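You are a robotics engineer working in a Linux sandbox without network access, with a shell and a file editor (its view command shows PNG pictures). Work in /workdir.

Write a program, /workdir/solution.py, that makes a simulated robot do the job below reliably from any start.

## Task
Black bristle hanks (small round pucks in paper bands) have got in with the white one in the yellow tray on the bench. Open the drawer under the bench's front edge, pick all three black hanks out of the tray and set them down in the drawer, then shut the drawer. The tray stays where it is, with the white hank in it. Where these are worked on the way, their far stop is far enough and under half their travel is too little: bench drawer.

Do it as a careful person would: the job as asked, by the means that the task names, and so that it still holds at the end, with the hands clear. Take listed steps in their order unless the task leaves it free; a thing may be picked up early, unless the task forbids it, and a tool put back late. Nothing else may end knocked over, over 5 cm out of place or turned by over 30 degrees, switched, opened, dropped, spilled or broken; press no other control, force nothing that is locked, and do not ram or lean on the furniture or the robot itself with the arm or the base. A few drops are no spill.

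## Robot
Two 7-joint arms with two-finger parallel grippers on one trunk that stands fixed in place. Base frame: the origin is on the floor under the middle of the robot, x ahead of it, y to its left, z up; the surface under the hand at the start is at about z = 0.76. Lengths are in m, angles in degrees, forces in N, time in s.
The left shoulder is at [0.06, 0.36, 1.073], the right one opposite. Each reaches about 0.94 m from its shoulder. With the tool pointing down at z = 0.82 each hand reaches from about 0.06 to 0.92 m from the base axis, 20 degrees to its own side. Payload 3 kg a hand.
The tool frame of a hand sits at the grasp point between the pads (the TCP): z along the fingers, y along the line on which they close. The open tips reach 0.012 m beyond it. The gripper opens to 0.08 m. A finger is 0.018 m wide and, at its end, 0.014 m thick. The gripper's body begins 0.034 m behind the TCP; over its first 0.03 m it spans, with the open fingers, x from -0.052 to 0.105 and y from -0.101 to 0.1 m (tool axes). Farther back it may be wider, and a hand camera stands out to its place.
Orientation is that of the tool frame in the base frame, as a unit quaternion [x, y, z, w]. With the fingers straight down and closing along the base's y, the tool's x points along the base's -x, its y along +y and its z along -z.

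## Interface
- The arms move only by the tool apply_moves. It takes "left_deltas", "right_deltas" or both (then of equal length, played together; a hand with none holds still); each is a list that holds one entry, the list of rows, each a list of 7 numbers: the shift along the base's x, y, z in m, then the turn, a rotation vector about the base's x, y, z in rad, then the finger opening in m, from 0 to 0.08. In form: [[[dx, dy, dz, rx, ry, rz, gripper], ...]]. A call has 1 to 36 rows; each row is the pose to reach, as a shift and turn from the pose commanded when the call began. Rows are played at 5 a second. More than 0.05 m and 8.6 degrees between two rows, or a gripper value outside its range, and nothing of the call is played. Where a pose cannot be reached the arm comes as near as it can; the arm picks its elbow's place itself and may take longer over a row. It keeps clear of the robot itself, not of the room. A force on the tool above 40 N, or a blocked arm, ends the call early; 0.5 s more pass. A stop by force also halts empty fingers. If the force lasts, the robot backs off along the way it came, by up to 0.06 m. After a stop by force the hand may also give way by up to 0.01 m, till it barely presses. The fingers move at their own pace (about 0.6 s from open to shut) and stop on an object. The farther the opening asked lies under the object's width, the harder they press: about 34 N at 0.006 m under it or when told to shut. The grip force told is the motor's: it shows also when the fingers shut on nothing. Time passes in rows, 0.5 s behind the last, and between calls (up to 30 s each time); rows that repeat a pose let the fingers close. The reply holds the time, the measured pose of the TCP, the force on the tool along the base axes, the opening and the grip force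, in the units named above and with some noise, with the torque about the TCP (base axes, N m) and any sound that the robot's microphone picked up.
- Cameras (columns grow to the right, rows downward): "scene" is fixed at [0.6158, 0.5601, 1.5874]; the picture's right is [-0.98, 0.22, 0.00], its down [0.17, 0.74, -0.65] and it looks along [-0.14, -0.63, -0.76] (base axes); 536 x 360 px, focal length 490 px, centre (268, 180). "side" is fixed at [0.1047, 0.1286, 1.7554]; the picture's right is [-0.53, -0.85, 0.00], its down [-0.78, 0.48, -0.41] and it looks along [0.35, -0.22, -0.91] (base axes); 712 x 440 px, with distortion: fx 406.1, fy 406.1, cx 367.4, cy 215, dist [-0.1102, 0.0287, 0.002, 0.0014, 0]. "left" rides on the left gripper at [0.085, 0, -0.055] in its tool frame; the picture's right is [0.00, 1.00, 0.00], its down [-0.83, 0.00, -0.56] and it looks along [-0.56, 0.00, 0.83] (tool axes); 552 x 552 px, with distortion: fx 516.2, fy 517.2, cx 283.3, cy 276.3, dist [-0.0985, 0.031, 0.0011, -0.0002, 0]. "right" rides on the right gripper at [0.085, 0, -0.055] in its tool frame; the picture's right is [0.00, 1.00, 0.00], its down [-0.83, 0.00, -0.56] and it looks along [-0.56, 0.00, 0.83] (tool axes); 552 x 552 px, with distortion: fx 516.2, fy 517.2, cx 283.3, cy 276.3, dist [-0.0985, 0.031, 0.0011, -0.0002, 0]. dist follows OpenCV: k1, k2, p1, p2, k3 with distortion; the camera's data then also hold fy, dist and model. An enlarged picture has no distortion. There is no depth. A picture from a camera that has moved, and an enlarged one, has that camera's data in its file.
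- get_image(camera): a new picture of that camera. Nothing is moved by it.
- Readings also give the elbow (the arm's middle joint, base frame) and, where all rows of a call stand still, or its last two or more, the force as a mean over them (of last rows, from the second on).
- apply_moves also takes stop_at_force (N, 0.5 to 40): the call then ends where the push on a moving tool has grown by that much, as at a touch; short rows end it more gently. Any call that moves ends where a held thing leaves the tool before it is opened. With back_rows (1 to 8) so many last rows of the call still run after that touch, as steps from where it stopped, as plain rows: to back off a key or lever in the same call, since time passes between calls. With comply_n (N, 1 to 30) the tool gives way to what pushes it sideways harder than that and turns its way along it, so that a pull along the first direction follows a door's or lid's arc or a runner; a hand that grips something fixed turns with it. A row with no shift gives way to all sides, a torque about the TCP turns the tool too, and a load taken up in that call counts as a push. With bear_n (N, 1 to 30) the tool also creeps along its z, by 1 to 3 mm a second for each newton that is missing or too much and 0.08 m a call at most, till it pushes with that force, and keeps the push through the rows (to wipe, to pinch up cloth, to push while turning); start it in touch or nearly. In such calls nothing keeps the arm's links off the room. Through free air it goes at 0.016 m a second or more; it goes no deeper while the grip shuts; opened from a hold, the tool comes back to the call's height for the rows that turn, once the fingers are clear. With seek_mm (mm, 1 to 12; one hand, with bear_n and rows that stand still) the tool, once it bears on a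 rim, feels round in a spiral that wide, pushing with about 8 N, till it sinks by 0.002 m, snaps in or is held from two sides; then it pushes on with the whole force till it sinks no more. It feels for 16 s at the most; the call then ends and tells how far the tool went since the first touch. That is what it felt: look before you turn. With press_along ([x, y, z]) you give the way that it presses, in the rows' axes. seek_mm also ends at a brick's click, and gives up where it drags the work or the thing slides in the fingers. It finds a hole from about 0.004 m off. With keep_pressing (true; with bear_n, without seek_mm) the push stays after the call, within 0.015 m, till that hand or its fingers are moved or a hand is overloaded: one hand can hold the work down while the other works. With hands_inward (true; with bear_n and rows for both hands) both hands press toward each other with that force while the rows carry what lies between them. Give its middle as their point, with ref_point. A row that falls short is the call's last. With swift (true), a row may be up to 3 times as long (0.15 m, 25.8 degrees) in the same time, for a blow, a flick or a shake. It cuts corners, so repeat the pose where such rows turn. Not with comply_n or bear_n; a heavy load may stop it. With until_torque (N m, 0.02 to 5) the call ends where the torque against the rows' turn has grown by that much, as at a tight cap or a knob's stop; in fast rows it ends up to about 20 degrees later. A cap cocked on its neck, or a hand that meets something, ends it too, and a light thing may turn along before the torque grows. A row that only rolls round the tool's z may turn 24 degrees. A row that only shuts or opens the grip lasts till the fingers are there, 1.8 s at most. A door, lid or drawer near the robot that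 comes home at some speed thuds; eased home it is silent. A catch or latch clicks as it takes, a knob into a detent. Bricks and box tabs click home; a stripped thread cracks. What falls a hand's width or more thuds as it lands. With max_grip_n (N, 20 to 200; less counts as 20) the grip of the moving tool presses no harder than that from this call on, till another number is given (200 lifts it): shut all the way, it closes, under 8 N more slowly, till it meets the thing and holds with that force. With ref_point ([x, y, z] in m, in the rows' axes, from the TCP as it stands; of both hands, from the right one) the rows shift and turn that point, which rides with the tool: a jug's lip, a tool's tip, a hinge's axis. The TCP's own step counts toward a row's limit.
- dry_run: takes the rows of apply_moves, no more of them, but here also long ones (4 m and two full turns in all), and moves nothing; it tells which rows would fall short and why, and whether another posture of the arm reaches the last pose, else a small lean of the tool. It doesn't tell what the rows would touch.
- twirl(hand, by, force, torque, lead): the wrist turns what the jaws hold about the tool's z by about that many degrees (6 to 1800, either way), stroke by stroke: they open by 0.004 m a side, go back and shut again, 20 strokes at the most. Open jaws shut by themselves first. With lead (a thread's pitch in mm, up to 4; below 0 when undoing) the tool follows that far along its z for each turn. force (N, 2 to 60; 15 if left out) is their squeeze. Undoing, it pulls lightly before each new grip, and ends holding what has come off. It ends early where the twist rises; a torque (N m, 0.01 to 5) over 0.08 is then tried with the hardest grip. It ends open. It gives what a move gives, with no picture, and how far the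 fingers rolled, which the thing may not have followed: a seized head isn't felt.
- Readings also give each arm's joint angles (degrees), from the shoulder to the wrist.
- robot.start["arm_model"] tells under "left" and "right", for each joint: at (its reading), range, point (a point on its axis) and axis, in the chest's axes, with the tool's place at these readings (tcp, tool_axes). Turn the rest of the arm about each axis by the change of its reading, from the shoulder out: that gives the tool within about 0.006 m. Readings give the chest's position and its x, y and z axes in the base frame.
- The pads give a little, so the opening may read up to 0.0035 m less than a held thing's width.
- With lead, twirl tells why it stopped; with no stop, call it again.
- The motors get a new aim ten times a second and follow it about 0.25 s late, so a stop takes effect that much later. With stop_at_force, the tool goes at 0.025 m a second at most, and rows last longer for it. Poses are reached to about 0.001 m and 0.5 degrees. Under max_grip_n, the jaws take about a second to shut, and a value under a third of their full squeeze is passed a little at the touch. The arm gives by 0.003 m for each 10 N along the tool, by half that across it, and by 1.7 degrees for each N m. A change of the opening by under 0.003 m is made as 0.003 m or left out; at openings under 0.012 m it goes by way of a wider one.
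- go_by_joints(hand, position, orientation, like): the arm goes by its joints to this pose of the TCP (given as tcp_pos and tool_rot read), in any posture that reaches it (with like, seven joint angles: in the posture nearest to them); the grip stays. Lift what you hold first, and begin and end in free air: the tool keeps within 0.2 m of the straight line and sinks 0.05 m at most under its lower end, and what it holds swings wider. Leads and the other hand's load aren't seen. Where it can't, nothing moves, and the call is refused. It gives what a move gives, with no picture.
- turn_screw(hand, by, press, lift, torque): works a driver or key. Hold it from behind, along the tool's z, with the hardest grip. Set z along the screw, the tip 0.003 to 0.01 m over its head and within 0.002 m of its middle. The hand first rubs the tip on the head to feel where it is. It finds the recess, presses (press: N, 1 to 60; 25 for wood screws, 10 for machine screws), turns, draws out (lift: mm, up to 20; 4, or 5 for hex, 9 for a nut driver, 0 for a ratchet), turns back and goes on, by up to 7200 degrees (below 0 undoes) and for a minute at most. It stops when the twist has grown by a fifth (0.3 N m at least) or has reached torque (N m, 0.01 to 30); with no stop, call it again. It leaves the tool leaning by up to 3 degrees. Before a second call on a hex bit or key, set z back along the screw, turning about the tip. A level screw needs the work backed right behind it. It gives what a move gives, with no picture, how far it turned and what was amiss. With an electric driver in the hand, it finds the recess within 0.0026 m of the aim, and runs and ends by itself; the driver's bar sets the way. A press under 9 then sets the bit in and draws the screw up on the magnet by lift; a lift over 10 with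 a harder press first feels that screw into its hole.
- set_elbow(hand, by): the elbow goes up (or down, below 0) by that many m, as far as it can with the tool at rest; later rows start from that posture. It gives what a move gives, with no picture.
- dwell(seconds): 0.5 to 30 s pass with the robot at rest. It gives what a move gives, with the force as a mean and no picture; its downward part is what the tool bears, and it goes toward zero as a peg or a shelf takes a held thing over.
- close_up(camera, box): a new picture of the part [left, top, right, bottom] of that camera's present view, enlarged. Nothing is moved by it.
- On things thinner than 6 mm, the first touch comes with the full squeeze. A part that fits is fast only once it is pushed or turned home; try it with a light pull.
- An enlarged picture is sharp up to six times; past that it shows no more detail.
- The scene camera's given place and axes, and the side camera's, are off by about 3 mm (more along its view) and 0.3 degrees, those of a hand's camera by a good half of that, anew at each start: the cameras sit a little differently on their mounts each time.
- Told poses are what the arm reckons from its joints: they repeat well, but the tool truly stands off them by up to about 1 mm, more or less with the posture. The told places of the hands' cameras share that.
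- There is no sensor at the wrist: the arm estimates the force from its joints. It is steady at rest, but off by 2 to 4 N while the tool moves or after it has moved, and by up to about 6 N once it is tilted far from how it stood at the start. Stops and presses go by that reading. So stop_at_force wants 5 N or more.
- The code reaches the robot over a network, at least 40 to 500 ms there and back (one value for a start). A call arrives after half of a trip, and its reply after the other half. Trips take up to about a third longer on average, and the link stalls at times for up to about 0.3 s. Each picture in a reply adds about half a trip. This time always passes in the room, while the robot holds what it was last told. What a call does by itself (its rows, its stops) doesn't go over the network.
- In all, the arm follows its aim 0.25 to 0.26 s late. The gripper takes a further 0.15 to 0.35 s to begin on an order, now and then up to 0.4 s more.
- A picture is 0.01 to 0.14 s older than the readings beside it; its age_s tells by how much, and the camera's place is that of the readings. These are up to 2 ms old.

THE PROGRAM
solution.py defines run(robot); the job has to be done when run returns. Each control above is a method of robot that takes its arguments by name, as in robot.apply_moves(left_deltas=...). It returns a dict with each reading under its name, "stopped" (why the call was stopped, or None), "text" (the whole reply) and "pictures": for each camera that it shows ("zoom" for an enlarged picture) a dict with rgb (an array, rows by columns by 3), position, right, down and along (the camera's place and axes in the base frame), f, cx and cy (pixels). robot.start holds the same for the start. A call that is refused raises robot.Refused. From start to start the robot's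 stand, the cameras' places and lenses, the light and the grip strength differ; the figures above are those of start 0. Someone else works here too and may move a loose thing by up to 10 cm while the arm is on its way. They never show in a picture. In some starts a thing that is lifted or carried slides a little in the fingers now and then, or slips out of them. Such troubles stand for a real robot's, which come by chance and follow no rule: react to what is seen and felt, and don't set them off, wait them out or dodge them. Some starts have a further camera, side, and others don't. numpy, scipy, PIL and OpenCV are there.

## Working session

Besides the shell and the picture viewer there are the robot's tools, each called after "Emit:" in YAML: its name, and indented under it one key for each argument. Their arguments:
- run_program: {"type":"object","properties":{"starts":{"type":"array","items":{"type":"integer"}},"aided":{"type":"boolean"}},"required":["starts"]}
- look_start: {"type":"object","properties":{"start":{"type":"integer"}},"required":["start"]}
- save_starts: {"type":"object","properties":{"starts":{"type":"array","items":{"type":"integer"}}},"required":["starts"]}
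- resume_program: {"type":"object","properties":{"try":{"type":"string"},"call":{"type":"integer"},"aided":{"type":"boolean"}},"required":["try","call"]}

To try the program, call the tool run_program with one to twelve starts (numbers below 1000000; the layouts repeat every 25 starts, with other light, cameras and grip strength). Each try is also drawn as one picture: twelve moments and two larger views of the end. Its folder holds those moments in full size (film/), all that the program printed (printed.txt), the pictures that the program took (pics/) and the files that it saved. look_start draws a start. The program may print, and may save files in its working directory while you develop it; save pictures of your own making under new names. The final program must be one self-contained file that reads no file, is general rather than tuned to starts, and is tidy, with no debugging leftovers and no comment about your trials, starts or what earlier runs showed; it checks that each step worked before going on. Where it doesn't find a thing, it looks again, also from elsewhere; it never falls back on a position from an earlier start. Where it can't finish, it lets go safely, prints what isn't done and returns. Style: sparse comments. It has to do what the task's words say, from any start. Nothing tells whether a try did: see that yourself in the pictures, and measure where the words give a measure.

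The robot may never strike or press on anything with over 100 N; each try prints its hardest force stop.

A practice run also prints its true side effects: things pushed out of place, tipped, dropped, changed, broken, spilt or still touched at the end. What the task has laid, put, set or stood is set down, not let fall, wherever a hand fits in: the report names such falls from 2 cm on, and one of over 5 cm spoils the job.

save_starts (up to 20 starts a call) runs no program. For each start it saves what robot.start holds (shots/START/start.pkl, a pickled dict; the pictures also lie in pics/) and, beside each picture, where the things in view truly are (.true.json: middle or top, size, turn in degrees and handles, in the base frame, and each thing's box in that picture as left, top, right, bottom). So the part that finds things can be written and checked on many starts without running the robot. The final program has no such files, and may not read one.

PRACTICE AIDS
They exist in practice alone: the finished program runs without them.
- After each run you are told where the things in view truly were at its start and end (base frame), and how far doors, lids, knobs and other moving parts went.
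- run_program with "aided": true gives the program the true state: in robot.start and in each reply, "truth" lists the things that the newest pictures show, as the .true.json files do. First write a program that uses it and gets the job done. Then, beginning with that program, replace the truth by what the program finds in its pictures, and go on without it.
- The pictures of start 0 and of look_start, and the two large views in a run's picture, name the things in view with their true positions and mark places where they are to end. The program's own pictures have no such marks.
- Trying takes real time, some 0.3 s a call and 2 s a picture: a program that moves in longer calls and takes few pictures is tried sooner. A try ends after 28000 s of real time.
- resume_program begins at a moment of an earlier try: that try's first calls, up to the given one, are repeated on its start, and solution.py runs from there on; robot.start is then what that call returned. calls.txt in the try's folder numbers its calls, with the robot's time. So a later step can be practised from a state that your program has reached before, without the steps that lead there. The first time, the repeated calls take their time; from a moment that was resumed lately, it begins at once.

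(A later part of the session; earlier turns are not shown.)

```bash
cd /workdir; sed -n 400,780p solution.py
```

```text
        scores[near] = -1
    hanks = []
    for score, middle, axis in sorted(fits, key=lambda fit: -fit[0]):
        if score > 0.52 and nearest(hanks, middle, 0.026) is None:
            hanks.append(Hank(middle, spot[2], face_contrast(views, middle, axis), axis))
    return hanks


def find_tray(view, centre):
    """The tray stands where its yellow outline covers both the bench's level and the rim's."""
    footprint = True
    for z in (BENCH_Z, TRAY_RIM):
        points = patch(centre, 0.3, 0.35, z)
        rgb, seen = view.sample(points)
        r, g, b = np.moveaxis(blur(rgb, 0.7) + 4, -1, 0)
        yellowness = (np.minimum(r, g) - b) / np.maximum(r, g) * seen * (r > 45)
        core = (yellowness > 0.29) & (g > 0.62 * r) & (r > 0.95 * g)
        count, labels, stats, _ = cv2.connectedComponentsWithStats(core.astype(np.uint8))
        if count < 2 or stats[1:, cv2.CC_STAT_AREA].max() < 2500:
            return None, False
        near = ~shrink(labels != 1 + stats[1:, cv2.CC_STAT_AREA].argmax(), 7)
        outline = np.argwhere(near & (yellowness > 0.24))[:, ::-1].astype(np.int32)
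        hull = cv2.fillConvexPoly(np.zeros(seen.shape, np.uint8), cv2.convexHull(outline), 1)
        footprint = footprint & (hull > 0)
    if footprint.sum() < 1000:
        return None, False
    (x, y), size, angle = cv2.minAreaRect(points[footprint][:, :2].astype(np.float32))
    if angle > 45:
        size, angle = size[::-1], angle - 90
    return Tray(np.array([x, y, BENCH_Z]), np.array(size) / 2, angle), bool(seen[near].all() and min(size) > 0.15)


def find_edge(view, centre, half):
    """The bench's front edge as a point and a yaw: the long straight step from dark to bright."""
    points = patch(centre, half, 0.25, BENCH_Z)
    rgb, seen = view.sample(points)
    rise = cv2.Sobel(cv2.GaussianBlur(rgb.mean(-1), (9, 5), 0), cv2.CV_32F, 0, 1, scale=1 / 8) * shrink(seen, 9)
    crest = (rise > 3) & (rise == cv2.dilate(rise, np.ones((7, 1), np.uint8)))
    if crest.sum() < 150:
        return None
    x, y, weight = *(points[crest] - centre)[:, :2].T, rise[crest]
    bins, slopes = np.arange(-0.4, 0.4, 0.002), np.linspace(-0.4, 0.4, 161)
    votes = np.array([np.convolve(np.histogram(x - s * y, bins, weights=weight)[0], (1, 1), "same") for s in slopes])
    i, j = np.unravel_index(votes.argmax(), votes.shape)
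    close = np.abs(x - slopes[i] * y - bins[j]) < 0.003
    if close.sum() < 150:
        return None
    offset, slope = robust_fit(np.c_[np.ones(close.sum()), y[close]], x[close], (bins[j], slopes[i]), (0.002, 0.001))
    return np.array([centre[0] + offset, centre[1], BENCH_Z]), -np.degrees(np.arctan(slope))


def find_bar(view, centre, yaw, half):
    """The middle of the handle's bar on the level of `centre`: a short, thin, bright ridge."""
    points = patch(centre, half + 0.01, 0.35, centre[2], yaw)
    rgb, seen = view.sample(points)
    light = blur(tones(rgb)[..., 0], 1.0)
    ridge = (light - np.maximum(np.roll(light, 9, 0), np.roll(light, -9, 0))) * shrink(seen, 21)
    ridge[:10] = ridge[-10:] = 0
    runs_on = np.maximum(cv2.blur(ridge, (25, 1)), 0)
    score = cv2.erode(ridge, np.ones((1, 71), np.uint8)) - np.roll(runs_on, 100, 1) - np.roll(runs_on, -100, 1)
    i, j = np.unravel_index(score.argmax(), score.shape)
    if score[i, j] < 0.2:
        return None
    breaks = np.flatnonzero(ridge[i] < 0.3 * score[i, j])
    left, right = breaks[breaks < j].max(), breaks[breaks > j].min()
    if not 75 < right - left < 170 or not seen[i, max(left - 12, 0):right + 12].all():
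        return None
    j = (left + right) // 2
    profile = light[i - 10:i + 11, j - 30:j + 31].mean(1)
    floor = max(profile[:10].min(), profile[11:].min())
    solid = np.clip((profile - floor) / (0.5 * (profile.max() - floor)), 0, 1)
    return points[i, j] + heading(yaw)[:, 0] * 0.001 * np.average(np.arange(-10, 11), weights=solid)


def find_drawer(view, centre, half):
    """The shut drawer, by its handle just before the bench's edge."""
    edge = find_edge(view, centre, half)
    if edge is None:
        return None
    point, yaw = edge
    inward = heading(yaw)[:, 0]
    bar = find_bar(view, point - 0.04 * inward - BENCH_TOP * UP, yaw, 0.04)
    return None if bar is None else Drawer(bar, yaw, (point - bar) @ inward)


def find_clutter(view, drawer):
    """Whatever hides the drawer's wooden floor, as blocks."""
    middle, half = (BOX_INSIDE + drawer.bare) / 2, (drawer.bare - BOX_INSIDE) / 2
    points = patch(drawer.at(middle), half, BOX_HALF_WIDTH, drawer.floor + HANK_H / 2, drawer.yaw)
    rgb, seen = view.sample(points)
    tone = blur(tones(rgb), 1.5)
    wood = np.median(tone[seen], 0)
    other = seen & ((tone[..., 2] < 0.55 * wood[2]) | (tone[..., 0] < wood[0] - 1.0))
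    count, labels, stats, _ = cv2.connectedComponentsWithStats(other.astype(np.uint8))
    blocks = []
    for label in 1 + np.flatnonzero(stats[1:, cv2.CC_STAT_AREA] > 120):
        centre, size, angle = cv2.minAreaRect(points[labels == label][:, :2].astype(np.float32))
        corner = min(size) / 3
        blocks.append(Block(np.array(centre), drawer.floor + HANK_H, np.array(size) / 2 - corner, angle, corner))
    return blocks


def nearest(hanks, point, within):
    distances = [np.linalg.norm(hank.middle - point) for hank in hanks]
    return hanks[np.argmin(distances)] if hanks and min(distances) < within else None


# ---------------------------------------------------------------- moving

class Arm:
    """One arm. Its attitudes are (yaw, tilt, lean) in degrees."""

    def __init__(self, robot, name):
        self.robot, self.name = robot, name
        self.side = 1 if name == "left" else -1
        self.reply = robot.start
        self.opening = min(self.width, WIDE)
        self.shoulder = np.add(robot.start["arm_model"][name]["point"][1], robot.start["chest position"])
        self.camera_shift = None

    @property
    def tcp(self):
        return np.array(self.reply[self.name + "_tcp_pos"], float)

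    @property
    def rot(self):
        return Rotation.from_quat(self.reply[self.name + "_tool_rot"]).as_matrix()

    @property
    def width(self):
        return self.reply[self.name + "_width"]

    @property
    def holding(self):
        return self.width > 0.02 and self.reply[self.name + "_grip_force"] > 5

    @property
    def angles(self):
        """The present attitude, its yaw unwrapped to the range of the last joint."""
        yaw, pitch, lean = Rotation.from_matrix(self.rot @ POINTING_DOWN).as_euler("ZYX", degrees=True)
        return np.array([-self.side * ((115 - self.side * yaw) % 360 - 115), -pitch, lean])

    def yaws(self, step):
        return -self.side * np.arange(-70.0, 201.0, step)

    def spare_reach(self, tcps, rots):
        axis = rots[..., 2]
        to_shoulder = self.shoulder - tcps + WRIST_BACK * axis
        along = (to_shoulder * axis).sum(-1)
        across = np.linalg.norm(to_shoulder - along[..., None] * axis, axis=-1)
        return ARM_REACH - np.hypot(along, across - WRIST_OUT)

    def reaches(self, tcps, rots):
        """Near the shoulder, the wrist can't bend the fingers far outward."""
        away = (tcps - self.shoulder) * (1, 1, 0)
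        outward = (rots[..., 2] * unit(away)).sum(-1)
        return (self.spare_reach(tcps, rots) > 0.008) & (outward < 1.2 * np.linalg.norm(away, axis=-1) - 0.16)

    def drawn_in(self, tcp, rot):
        """The pose, moved toward the shoulder as far as it is out of reach."""
        lacking = max(0.005 - self.spare_reach(tcp, rot), 0)
        return tcp + lacking * unit((self.shoulder - tcp) * (1, 1, 0)), rot

    def play(self, poses, **options):
        back = self.rot.T
        rows = [[*(tcp - self.tcp).tolist(), *Rotation.from_matrix(rot @ back).as_rotvec().tolist(), self.opening]
                for tcp, rot in poses]
        try:
            self.reply = self.robot.apply_moves(**{self.name + "_deltas": [rows]}, **options)
        except self.robot.Refused as refusal:
            raise Trouble(f"a move was refused: {refusal}") from None
        return self.reply["stopped"]

    def path(self, target, angles, speed):
        """Poses on the straight way to a target, easing in and out."""
        start, first = self.tcp, self.angles
        shift, turn = target - start, np.zeros(3) if angles is None else np.subtract(angles, first)
        length = max(np.linalg.norm(shift) / (0.2 * speed), np.abs(turn).sum() / 7.5)
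        count = int(np.ceil(length)) + 2
        steps = np.minimum(np.minimum(np.arange(count), np.arange(count)[::-1]) + 1, 3)
        shares = np.append(np.cumsum(steps) / steps.sum(), 1)
        return [self.drawn_in(start + s * shift, attitude(*(first + s * turn))) for s in shares]

    def push(self, target, angles=None, speed=0.15, **options):
        """Go toward a pose; tells what stopped the hand, if anything."""
        for _ in range(3):
            poses = self.path(target, angles, speed)
            stopped = self.play(poses[:MAX_ROWS], **options)
            if stopped or len(poses) <= MAX_ROWS:
                break
        return stopped

    def move(self, target, angles=None, exact=True, **options):
        """As push, but nothing may stop the hand, and it has to arrive."""
        stopped = self.push(target, angles, **options)
        if stopped:
            raise Trouble(stopped)
        turned = 0 if angles is None else Rotation.from_matrix(self.rot.T @ attitude(*angles)).magnitude()
        if exact and (np.linalg.norm(self.tcp - target) > 0.005 or turned > np.radians(3)):
            raise Trouble(f"the {self.name} hand fell short of {np.round(target, 3)}")

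    def rise(self, z=TRAVEL_Z):
        if self.tcp[2] < z - 0.005:
            self.move(np.append(self.tcp[:2], z), speed=0.12)

    def travel(self, target, angles, opening, exact=True):
        """Go to a free pose by way of a height that clears everything on the bench."""
        self.rise()
        self.opening = opening
        self.move(np.append(target[:2], max(target[2], TRAVEL_Z)), angles, exact, speed=0.2)
        if target[2] < TRAVEL_Z:
            self.move(target, angles)

    def raise_elbow(self):
        """Turning the hand far can swing the elbow out, toward postures that block low reaches."""
        if abs(self.reply[self.name + "_joint angles"][2]) < 35 or self.tcp[2] < TRAVEL_Z + 0.05:
            return False
        with suppress(self.robot.Refused):
            self.reply = self.robot.go_by_joints(hand=self.name, position=self.tcp.tolist(), like=ELBOW_UP,
                                                 orientation=self.reply[self.name + "_tool_rot"])
        return True

    def set_fingers(self, opening, **options):
        self.opening = opening
        self.play([(self.tcp, self.rot)] * 3, **options)
        return self.width

    def park(self):
        self.travel(np.array([0.40, 0.42 * self.side, BENCH_Z + 0.28]), (0, 0, 0), WIDE, exact=False)

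    def look(self):
        picture = self.robot.get_image(camera=self.name)["pictures"][self.name]
        shift = np.zeros(2) if self.camera_shift is None else self.camera_shift
        return View(picture, self.tcp, self.rot, self.width, shift)

    def look_from(self, eye, yaw=0.0, tilt=0.0):
        """A picture with the camera at the given place, or as near as it comes."""
        for _ in range(2):
            self.travel(eye - attitude(yaw, tilt) @ CAMERA_AT, (yaw, tilt, 0), WIDE, exact=False)
            if not self.raise_elbow():
                break
        return self.look()

    def look_round(self, spot):
        """Three pictures of a spot from directions that lie well apart, within the arm's reach."""
        yaw, tilt, _ = lattice(self.yaws(10), np.arange(-MAX_TILT, 1, 4), (0,)).T
        rots = attitude(yaw, tilt)
        sights = rots @ CAMERA_ALONG
        eyes = spot - 0.34 * sights
        tcps = eyes - rots @ CAMERA_AT
        good = np.flatnonzero((self.spare_reach(tcps, rots) > 0.02) & (tcps[:, 2] > TRAVEL_Z))
        if len(good) < 3:
            return []
        trios = np.sort(np.random.default_rng(0).choice(good, (5000, 3)))
        apart = np.linalg.norm(sights[trios] - sights[np.roll(trios, 1, 1)], axis=-1).min(1)
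        best = (np.minimum(apart, 0.6) - 0.3 * sights[trios, 2].max(1) + 5e-4 * tilt[trios].sum(1)).argmax()
        return [self.look_from(eyes[k], yaw[k], tilt[k]) for k in trios[best]] if apart[best] > 0.3 else []


# ---------------------------------------------------------------- planning

@dataclass
class Grasp:
    """A hank between fingers that are `span` apart; `offset` and `axis` are its middle and axis in the tool frame."""
    arm: Arm
    middle: np.ndarray
    yaw: float
    tilt: float
    span: float
    offset: np.ndarray
    axis: np.ndarray
    room: float
    merit: float

    @property
    def angles(self):
        return self.yaw, self.tilt, 0

    @property
    def tcp(self):
        return self.middle - attitude(*self.angles) @ self.offset

    @property
    def sag(self):
        """How far the hank hangs below the TCP."""
        return self.tcp[2] - self.middle[2] + half_height(attitude(*self.angles) @ self.axis)


def likeness(arm, middles, yaws, failed):
    """How many of the failed poses each of these resembles."""
    return sum((np.linalg.norm(middles - pose.middle, axis=-1) < 0.025) * (np.abs(yaws - pose.yaw) < 25)
               for pose in failed if pose.arm is arm)


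def plan_grasp(arm, hank, blocks, failed, by_faces=False):
    """The reachable grasp, across the hank's band or its faces, that keeps the hand farthest from the blocks."""
    yaw, tilt, rise = lattice(arm.yaws(5), np.arange(-MAX_TILT, MAX_TILT + 1, 4), (0.003, 0.006, 0.009)).T
    rots = attitude(yaw, tilt)
    axes = hank.axis @ rots
    if by_faces:
        span, upward, askew, level = HANK_H, 2.5 * UP, np.hypot(axes[:, 0], axes[:, 2]), 0 * tilt
    else:
        span, upward, askew = 2 * HANK_R, hank.axis, np.abs(axes[:, 1])
        level = np.abs((np.degrees(np.arctan2(axes[:, 0], axes[:, 2])) + 45) % 90 - 45)
    tcps = hank.middle + rise[:, None] * upward - PAD_MIDDLE * rots[..., 2]
    keep = arm.reaches(tcps, rots) & (askew < 0.2)
    if not keep.any():
        return None
    room = np.full(len(keep), -1.0)
    room[keep] = clearance(hand_points(span + PICK_PLAY), tcps[keep], rots[keep], blocks)
    merit = (np.minimum(room, 0.008) - 0.25 * rise - 5e-5 * (np.abs(tilt) + level) - 8e-6 * np.abs(yaw)
             - 0.01 * askew - 1e-4 * np.maximum(level - MAX_TILT, 0) - 0.004 * likeness(arm, hank.middle, yaw, failed))
    k = merit.argmax()
    return Grasp(arm, hank.middle, yaw[k], tilt[k], span, (hank.middle - tcps[k]) @ rots[k], axes[k], room[k], merit[k])


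def plan_set_down(grasp, drawer, blocks, failed):
    """The same hold, tilted so that the hank stands firm, at a roomy place that leaves the drawer's middle free."""
    arm, tilts = grasp.arm, np.arange(-MAX_TILT, MAX_TILT + 1.0)
    axes = attitude(0, tilts) @ grasp.axis
    firmest = (np.abs(axes[:, 0] * axes[:, 2]) + 1e-3 * np.abs(tilts)).argmin()
    tilt, height = tilts[firmest], half_height(axes[firmest])
    x, y, yaw = lattice(np.arange(BOX_INSIDE + 0.04, drawer.bare - 0.035, 0.01), np.arange(-0.15, 0.151, 0.015),
                        arm.yaws(15)).T
    spots = drawer.at(z=BOX_FLOOR) + np.c_[x, y, 0 * x] @ heading(drawer.yaw).T
    middles, rots = spots + height * UP, attitude(yaw, tilt)
    tcps = middles - rots @ grasp.offset
    room = np.minimum(clearance(hand_points(grasp.span + RELEASE_PLAY)[::3], tcps, rots, blocks),
                      np.min([block.distance(spots) for block in blocks], 0) - HANK_R - (height - HANK_H / 2))
    usable = (room > 0.003) & arm.reaches(tcps, rots)
    if not usable.any():
        raise Trouble("there is no room for a hank in the drawer")
    merit = (np.minimum(room, 0.012) + 0.03 * np.abs(y) - 0.02 * x - 2e-5 * np.abs(yaw)
             - 0.006 * likeness(arm, middles, yaw, failed))
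    k = (merit + usable).argmax()
    return replace(grasp, middle=middles[k], yaw=yaw[k], tilt=tilt)


def plan_nudge(arm, hank, blocks, tried):
    """Where and how shut fingertips bear on a hemmed-in hank, and the short way they draw it."""
    ways = 0.025 * spokes_about(UP, 24)
    stops = hank.middle + np.multiply.outer((0.4, 1.0), ways)
    room = np.min([block.distance(stops) for block in blocks if block.top > hank.floor + 0.01], 0)
    repeats = sum(unit(ways) @ unit(way) > 0.8 for start, way in tried if gap(start, hank.middle) < 0.015)
    way = ways[(room[1] + 2 * np.minimum(room[0], HANK_R) - 0.02 * repeats).argmax()]
    yaw, tilt, _ = lattice(arm.yaws(15), np.arange(-MAX_TILT, MAX_TILT + 1, 8), (0,)).T
    rots = attitude(yaw, tilt)
    tcps = np.append(hank.middle[:2], hank.peak) - FINGER_TIP * rots[..., 2]
    room = np.min([np.where(arm.reaches(at, rots), clearance(hand_points(0.0), at, rots, blocks), -1)
                   for at in (tcps, tcps + way)], 0)
    k = (np.minimum(room, 0.008) - 1e-4 * np.abs(tilt) - 8e-6 * np.abs(yaw)).argmax()
    if room[k] < 0.002:
        raise Trouble("no finger gets at the hank")
    return tcps[k], (yaw[k], tilt[k], 0), way


# ---------------------------------------------------------------- the job

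class Job:
    def __init__(self, robot):
        self.robot = robot
        self.arms = [Arm(robot, "right"), Arm(robot, "left")]
        self.tray = None
        self.drawer = None
        self.hanks = []
        self.clutter = []
        self.placed = []
        self.failed = []
        self.nudges = []
        self.mishap = None
        self.in_doubt = False

    def use(self, arm):
        if arm is not self.arm:
            self.arm.park()
            self.arm = arm
        if arm.camera_shift is None:
            self.calibrate()

    def survey(self):
```

```bash
cd /workdir; sed -n 780,1130p solution.py
```

```text
    def survey(self):
        """Find the tray, whole in the picture, and the hanks in and near it."""
        guess = self.tray.centre if self.tray else STRAIGHT_AHEAD
        elsewhere = [guess + (dx, dy, 0) for dx, dy in ((-0.1, 0), (-0.1, -0.2), (-0.1, 0.2), (-0.2, 0))]
        for height in np.linspace(0.33, 0.42, 7):
            view = self.arm.look_from(guess + (-0.19, 0, height))
            tray, whole = find_tray(view, guess)
            if whole:
                self.tray = tray
                return self.flat_hanks(view, tray.centre, 0.28)
            if tray is None and not elsewhere:
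                break
            guess = tray.centre if tray else elsewhere.pop(0)
        raise Trouble("the yellow tray was not found")

    def floor_under(self, point):
        if point[2] < BENCH_Z - 0.01:
            return self.drawer.floor
        return TRAY_FLOOR if self.tray.holds(point) else BENCH_Z

    def flat_hanks(self, view, spot, half):
        hanks = find_flat_hanks(view, spot, half, self.floor_under(spot))
        for hank in hanks:
            hank.floor = self.floor_under(hank.middle)
            hank.middle = view.at_height(hank.middle + HANK_H / 2 * UP, hank.floor + HANK_H) - HANK_H / 2 * UP
        return hanks

    def calibrate(self):
        """A camera's mount error turns with the hand, so opposite looks at one hank reveal it."""
        arm = self.arm
        arm.camera_shift = np.zeros(2)
        for _ in range(3):
            hank = nearest(self.survey(), arm.shoulder, 1.2)
            if hank is None:
                continue
            looks = []
            for yaw in (40, -140, 40):
                arm.move(hank.middle + 0.085 * UP, (yaw * arm.side, 0, 0), exact=False, speed=0.2)
                seen = nearest(self.flat_hanks(arm.look(), hank.middle, 0.07), hank.middle, 0.015)
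                if seen is None:
                    break
                looks.append((seen.middle[:2], arm.rot[:2, :2]))
            if len(looks) == 3 and gap(looks[0][0], looks[2][0]) < 0.0015:
                (a, rot_a), (b, rot_b), _ = looks
                arm.camera_shift = np.linalg.solve(rot_a - rot_b, b - a)
                return

    def locate_drawer(self):
        """Find the bench's edge and the handle before it, then measure both from right above."""
        for back, aside in ((0.2, 0), (0.3, 0), (0.2, -0.2), (0.2, 0.2), (0.1, 0)):
            guess = self.tray.centre + (-back, aside, 0)
            rough = find_drawer(self.arm.look_from(guess + 0.34 * UP, tilt=-28), guess, 0.15)
            if rough:
                view = self.arm.look_from(rough.at(0.01, 0, 0.31), rough.yaw, -28)
                self.drawer = find_drawer(view, rough.home, 0.08)
                if self.drawer and gap(self.drawer.home, rough.home) < 0.01:
                    return
        raise Trouble("the drawer's handle was not found")

    def see_drawer(self):
        """Measure how far out the drawer is; gives the picture, which shows its inside."""
        drawer = self.drawer
        for ahead, aside, height in ((0.0, 0.0, 0.42), (-0.04, 0.04, 0.44), (0.04, -0.04, 0.38)):
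            eye = drawer.at(min(0.4 * drawer.out + ahead, drawer.bare), aside, height)
            view = self.arm.look_from(eye, drawer.yaw, -24)
            inward = heading(drawer.yaw)[:, 0]
            bar = find_bar(view, drawer.home - 0.125 * inward, drawer.yaw, 0.14)
            if bar is not None and abs((bar - drawer.home) @ heading(drawer.yaw)[:, 1]) < 0.02:
                drawer.out = (drawer.home - bar) @ inward
                return view
        raise Trouble("the drawer's handle is out of sight")

    def slide_by_handle(self, out):
        """Grip the bar slantwise, clear of the bench's edge, and slide the drawer to `out`."""
        arm, drawer = self.arm, self.drawer
        angles = (drawer.yaw - 90 * arm.side, 0, 52 * arm.side)
        axis, inward = attitude(*angles)[:, 2], heading(drawer.yaw)[:, 0]
        hold = drawer.at() - PAD_MIDDLE * axis
        arm.travel(hold - 0.028 * axis + 0.03 * UP, angles, BAR_GAP)
        try:
            arm.move(hold - 0.028 * axis, stop_at_force=12)
            arm.move(hold, stop_at_force=10)
            arm.set_fingers(0.016, max_grip_n=20)
            if not 0.005 < arm.set_fingers(0.0, comply_n=6) < 0.014:
                raise Trouble("the fingers missed the handle")
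            start = arm.tcp
            arm.push(start + (drawer.out - max(out, 0.008)) * inward, stop_at_force=25)
            if out == 0:
                arm.push(arm.tcp + 0.014 * inward, speed=0.003, stop_at_force=10)
            drawer.out -= (arm.tcp - start) @ inward
        finally:
            arm.set_fingers(BAR_GAP)
            arm.push(arm.tcp - 0.028 * axis, speed=0.06)
            arm.rise()

    def slide_by_front(self, out):
        """Slide the drawer with shut fingertips on its front; the bar is too near the robot out here."""
        arm, drawer = self.arm, self.drawer
        pulling, inward = out > drawer.out, heading(drawer.yaw)[:, 0]
        face, side = (BOX_INSIDE, 1) if pulling else (PANEL_OUTSIDE, -1)
        touch = drawer.at(face + side * 0.009, 0, BOX_TOP - 0.008)
        off = side * 0.012 * inward
        arm.travel(touch + off + 0.04 * UP, (drawer.yaw if pulling else drawer.yaw - 180 * arm.side, 0, 0), 0.0)
        try:
            arm.move(touch + off, stop_at_force=10)
            arm.push(touch + (drawer.out - out) * inward, stop_at_force=25)
            drawer.out -= (arm.tcp - touch) @ inward
            arm.push(arm.tcp + off, speed=0.05)
        finally:
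            arm.rise()

    def open_drawer(self):
        for _ in range(5):
            if self.drawer.out > FULL_OUT - 0.025:
                return
            try:
                if self.drawer.out < HALF_OUT - 0.02:
                    self.slide_by_handle(HALF_OUT)
                else:
                    self.slide_by_front(FULL_OUT)
            except Trouble as trouble:
                print("Opening the drawer:", trouble)
            self.see_drawer()
        if self.drawer.out < FULL_OUT - 0.05:
            raise Trouble("the drawer did not open far enough")

    def shut_drawer(self):
        self.see_drawer()
        for _ in range(5):
            try:
                if self.drawer.out > HALF_OUT + 0.008:
                    self.slide_by_front(HALF_OUT - 0.01)
                else:
                    self.slide_by_handle(0)
            except Trouble as trouble:
                print("Shutting the drawer:", trouble)
            self.see_drawer()
            if self.drawer.out < 0.003:
                return
        raise Trouble("the drawer did not shut")

    @property
    def blacks(self):
        """A black hank on the bare bench belongs to the job only while one is missing."""
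        blacks = [hank for hank in self.hanks if hank.black]
        at_hand = [hank for hank in blacks if hank.floor != BENCH_Z]
        return at_hand if len(at_hand) >= WANTED else blacks

    def in_drawer(self, hank):
        return hank.floor == self.drawer.floor

    def stored(self, hank):
        """A hank that has fallen into the drawer is still to be set down properly, unless that keeps failing."""
        set_down = any(gap(hank.middle, self.drawer.at() + spot) < 0.025 for spot in self.placed)
        tries = [pose.middle for pose in self.failed] + [start for start, _ in self.nudges]
        given_up = sum(gap(hank.middle, spot) < 0.04 for spot in tries) > 2
        return self.in_drawer(hank) and (self.mishap is None or set_down or given_up)

    def obstacles(self, but=None):
        blocks = self.drawer.blocks() + [hank.block() for hank in self.hanks if hank is not but]
        if but is None:
            return blocks + self.tray.blocks() + self.clutter
        floor = Block(but.middle, but.floor - 0.005, (0.3, 0.3))
        clutter = [block for block in self.clutter if block.distance(but.middle) > 0.015]
        return blocks + self.tray.blocks(inside=but.floor == TRAY_FLOOR) + clutter + [floor]

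    def take_stock(self):
        """Find all hanks; look harder after a mishap, and while a black one is unaccounted for."""
        drawer = self.drawer
        view = self.see_drawer()
        if drawer.out < FULL_OUT - 0.035:
            self.open_drawer()
            view = self.see_drawer()
        self.clutter = find_clutter(view, drawer)
        self.hanks = [h for h in self.flat_hanks(view, drawer.at(0.17), 0.22) if drawer.holds(h.middle)]
        self.hanks += self.survey()
        spots = [self.tray.centre + (x, y, 0) for x, y in ((0, 0), (-0.15, 0), (-0.15, -0.18), (-0.15, 0.18))]
        spots += [drawer.at(0.16, y, BOX_FLOOR) for y in (-0.09, 0.09)]
        origin = self.tray.centre if self.mishap is None else self.mishap
        for spot in sorted(spots, key=lambda spot: gap(spot, origin)):
            if len(self.blacks) >= WANTED and not self.in_doubt:
                break
            self.inspect(spot)
            self.in_doubt = False

    def inspect(self, spot):
        """Look at a spot from three sides; what that shows of hanks that don't lie flat overrules other sightings."""
        views = self.arm.look_round(spot)
        if not views:
            return
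        for hank in find_any_hanks(views, spot, 0.15):
            hank.settle(self.floor_under(hank.middle))
            twin = nearest(self.hanks, hank.middle, 0.008 if hank.flat else 0.025)
            if twin is None or not hank.flat:
                self.hanks = [h for h in self.hanks if h is not twin] + [hank]

    def choose_grasp(self):
        """The next hank and how to take it: strays first, then the nearest, with the arm at work if that will do."""
        loose = sorted((h for h in self.blacks if not self.stored(h)), key=lambda h: (h.flat, h.middle[0]))
        arms = sorted(self.arms, key=lambda arm: arm is not self.arm)
        cramped = []
        for arm, hank, by_faces in product(arms, loose, (False, True)):
            grasp = plan_grasp(arm, hank, self.obstacles(but=hank), self.failed, by_faces)
            if grasp and grasp.room > 0.003:
                return hank, grasp
            if grasp:
                cramped.append((hank, grasp))
        return max(cramped, key=lambda pair: pair[1].merit + 0.002 * (pair[1].arm is self.arm), default=(None, None))

    def confirm(self, hank, grasp):
        """The hank's middle by a close look, if it is still there and nothing new is in the way."""
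        view = self.arm.look()
        close = self.flat_hanks(view, hank.middle, 0.12)
        if hank.flat:
            seen = nearest(close, hank.middle, 0.008)
            middle = seen.middle if seen and seen.contrast < 0.08 else None
        else:
            score, middle, _ = refine_pose([view], hank.middle[None], hank.axis[None])
            middle = hank.middle if score > 0.5 and gap(middle, hank.middle) < 0.01 else None
        new = [h.block() for h in close if nearest(self.hanks, h.middle, 0.01) is None]
        hand = hand_points(grasp.span + PICK_PLAY)
        if middle is None or (new and clearance(hand, grasp.tcp[None], attitude(*grasp.angles)[None], new) < 0):
            raise Trouble("the hanks are no longer as they were seen")
        return middle

    def pick(self, hank, grasp):
        arm = self.arm
        arm.travel(grasp.tcp + 0.07 * UP, grasp.angles, grasp.span + PICK_PLAY)
        grasp.middle = self.confirm(hank, grasp)
        arm.move(grasp.tcp + 0.045 * UP, grasp.angles)
        arm.move(grasp.tcp, grasp.angles, stop_at_force=9)
        if not -0.009 < arm.set_fingers(0.0, max_grip_n=35) - grasp.span < 0.005:
            raise Trouble("the fingers did not close on a hank")

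    def nudge(self, hank):
        """Draw a hank out of a corner with the fingertips on its top."""
        arm = self.arm
        touch, angles, way = plan_nudge(arm, hank, self.obstacles(but=hank), self.nudges)
        self.nudges.append((hank.middle, way))
        arm.travel(touch + 0.02 * UP, angles, 0.0)
        if not arm.push(touch - 0.008 * UP, stop_at_force=5):
            raise Trouble("the fingertips met no hank")
        arm.push(arm.tcp + way, speed=0.02, bear_n=4, press_along=[0, 0, -1])

    def carry(self, target, angles, **options):
        stopped = self.arm.push(target, angles, **options)
        if not self.arm.holding:
            raise Slip("the hank slipped out of the fingers")
        if stopped or np.linalg.norm(self.arm.tcp - target) > 0.005:
            raise Trouble(stopped or "the hand fell short")

    def set_down(self, grasp, place):
        """Carry the hank over everything to its place, lower it to the floor, and only then let go."""
        arm = self.arm
        height = max(TRAY_RIM, *(hank.peak for hank in self.hanks)) + 0.015 + max(grasp.sag, place.sag)
        self.carry(np.append(arm.tcp[:2], height), None, speed=0.08)
        self.carry(np.append(place.tcp[:2], height), place.angles)
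        self.carry(place.tcp + 0.055 * UP, place.angles, speed=0.1)
        self.carry(place.tcp + 0.016 * UP, place.angles, stop_at_force=10)
        if self.mishap is not None:
            # A fallen hank may be upside down, and then bearing on the floor would push its band off.
            arm.push(place.tcp + 0.003 * UP, place.angles, speed=0.008, stop_at_force=6)
        elif not arm.push(place.tcp - 0.016 * UP, place.angles, speed=0.008, stop_at_force=6):
            raise Trouble("the hank met no floor")
        self.release()

    def release(self):
        self.arm.set_fingers(min(self.arm.width + RELEASE_PLAY, WIDE))
        self.arm.move(self.arm.tcp + 0.035 * UP, speed=0.06)

    def move_hank(self, hank, grasp):
        """One try at one hank; where it can't be set down, it goes back to where it stood."""
        doing = grasp
        try:
            if grasp.room < 0.001:
                self.nudge(hank)
                return
            place = plan_set_down(grasp, self.drawer, self.obstacles(), self.failed)
            self.pick(hank, grasp)
            doing = place
            self.set_down(grasp, place)
            self.placed.append(place.middle - self.drawer.at())
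        except Trouble as trouble:
            print("Moving a hank:", trouble)
            self.mishap, self.in_doubt = self.arm.tcp, True
            if not isinstance(trouble, Slip):
                self.failed.append(doing)
            if doing is not grasp and self.arm.holding:
                with suppress(Slip):
                    self.set_down(place, grasp)
            elif self.arm.holding:
                self.release()

    def move_hanks(self):
        for _ in range(6 * WANTED):
            self.take_stock()
            hank, grasp = self.choose_grasp()
            if hank is None:
                break
            if grasp.arm is self.arm:
                self.move_hank(hank, grasp)
            else:
                self.use(grasp.arm)
        count = sum(map(self.in_drawer, self.blacks))
        if count < WANTED:
            raise Trouble(f"only {count} of {WANTED} are seen lying in the drawer")
        if not any(hank.floor == TRAY_FLOOR and not hank.black for hank in self.hanks):
            print("The white hank is not seen in the tray.")

    def get_ready(self):
        """Take the arm that is nearer to the black hanks, and find the drawer with it."""
        self.arms[1].park()
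        spots = [h.middle for h in self.survey() if h.black] or [self.tray.centre]
        self.use(min(self.arms, key=lambda arm: max(gap(spot, arm.shoulder) for spot in spots)))
        self.locate_drawer()

    def withdraw(self):
        """Leave nothing in the fingers and the hand clear of everything."""
        if self.arm.holding:
            self.arm.push(self.arm.tcp - 0.2 * UP, stop_at_force=6)
            self.release()
        self.arm.park()


def attempt(step, what):
    try:
        step()
    except Trouble as trouble:
        print(f"Not done: {what}: {trouble}.")
        return False
    return True


def run(robot):
    job = Job(robot)
    if not attempt(job.get_ready, "anything of the job"):
        attempt(job.withdraw, "clearing the hand")
        return
    opened = attempt(job.open_drawer, "opening the drawer and moving the black hanks")
    if not (opened and attempt(job.move_hanks, "moving all black hanks into the drawer")):
        attempt(job.withdraw, "clearing the hand")
    attempt(job.shut_drawer, "shutting the drawer")
    attempt(job.withdraw, "clearing the hand")
```

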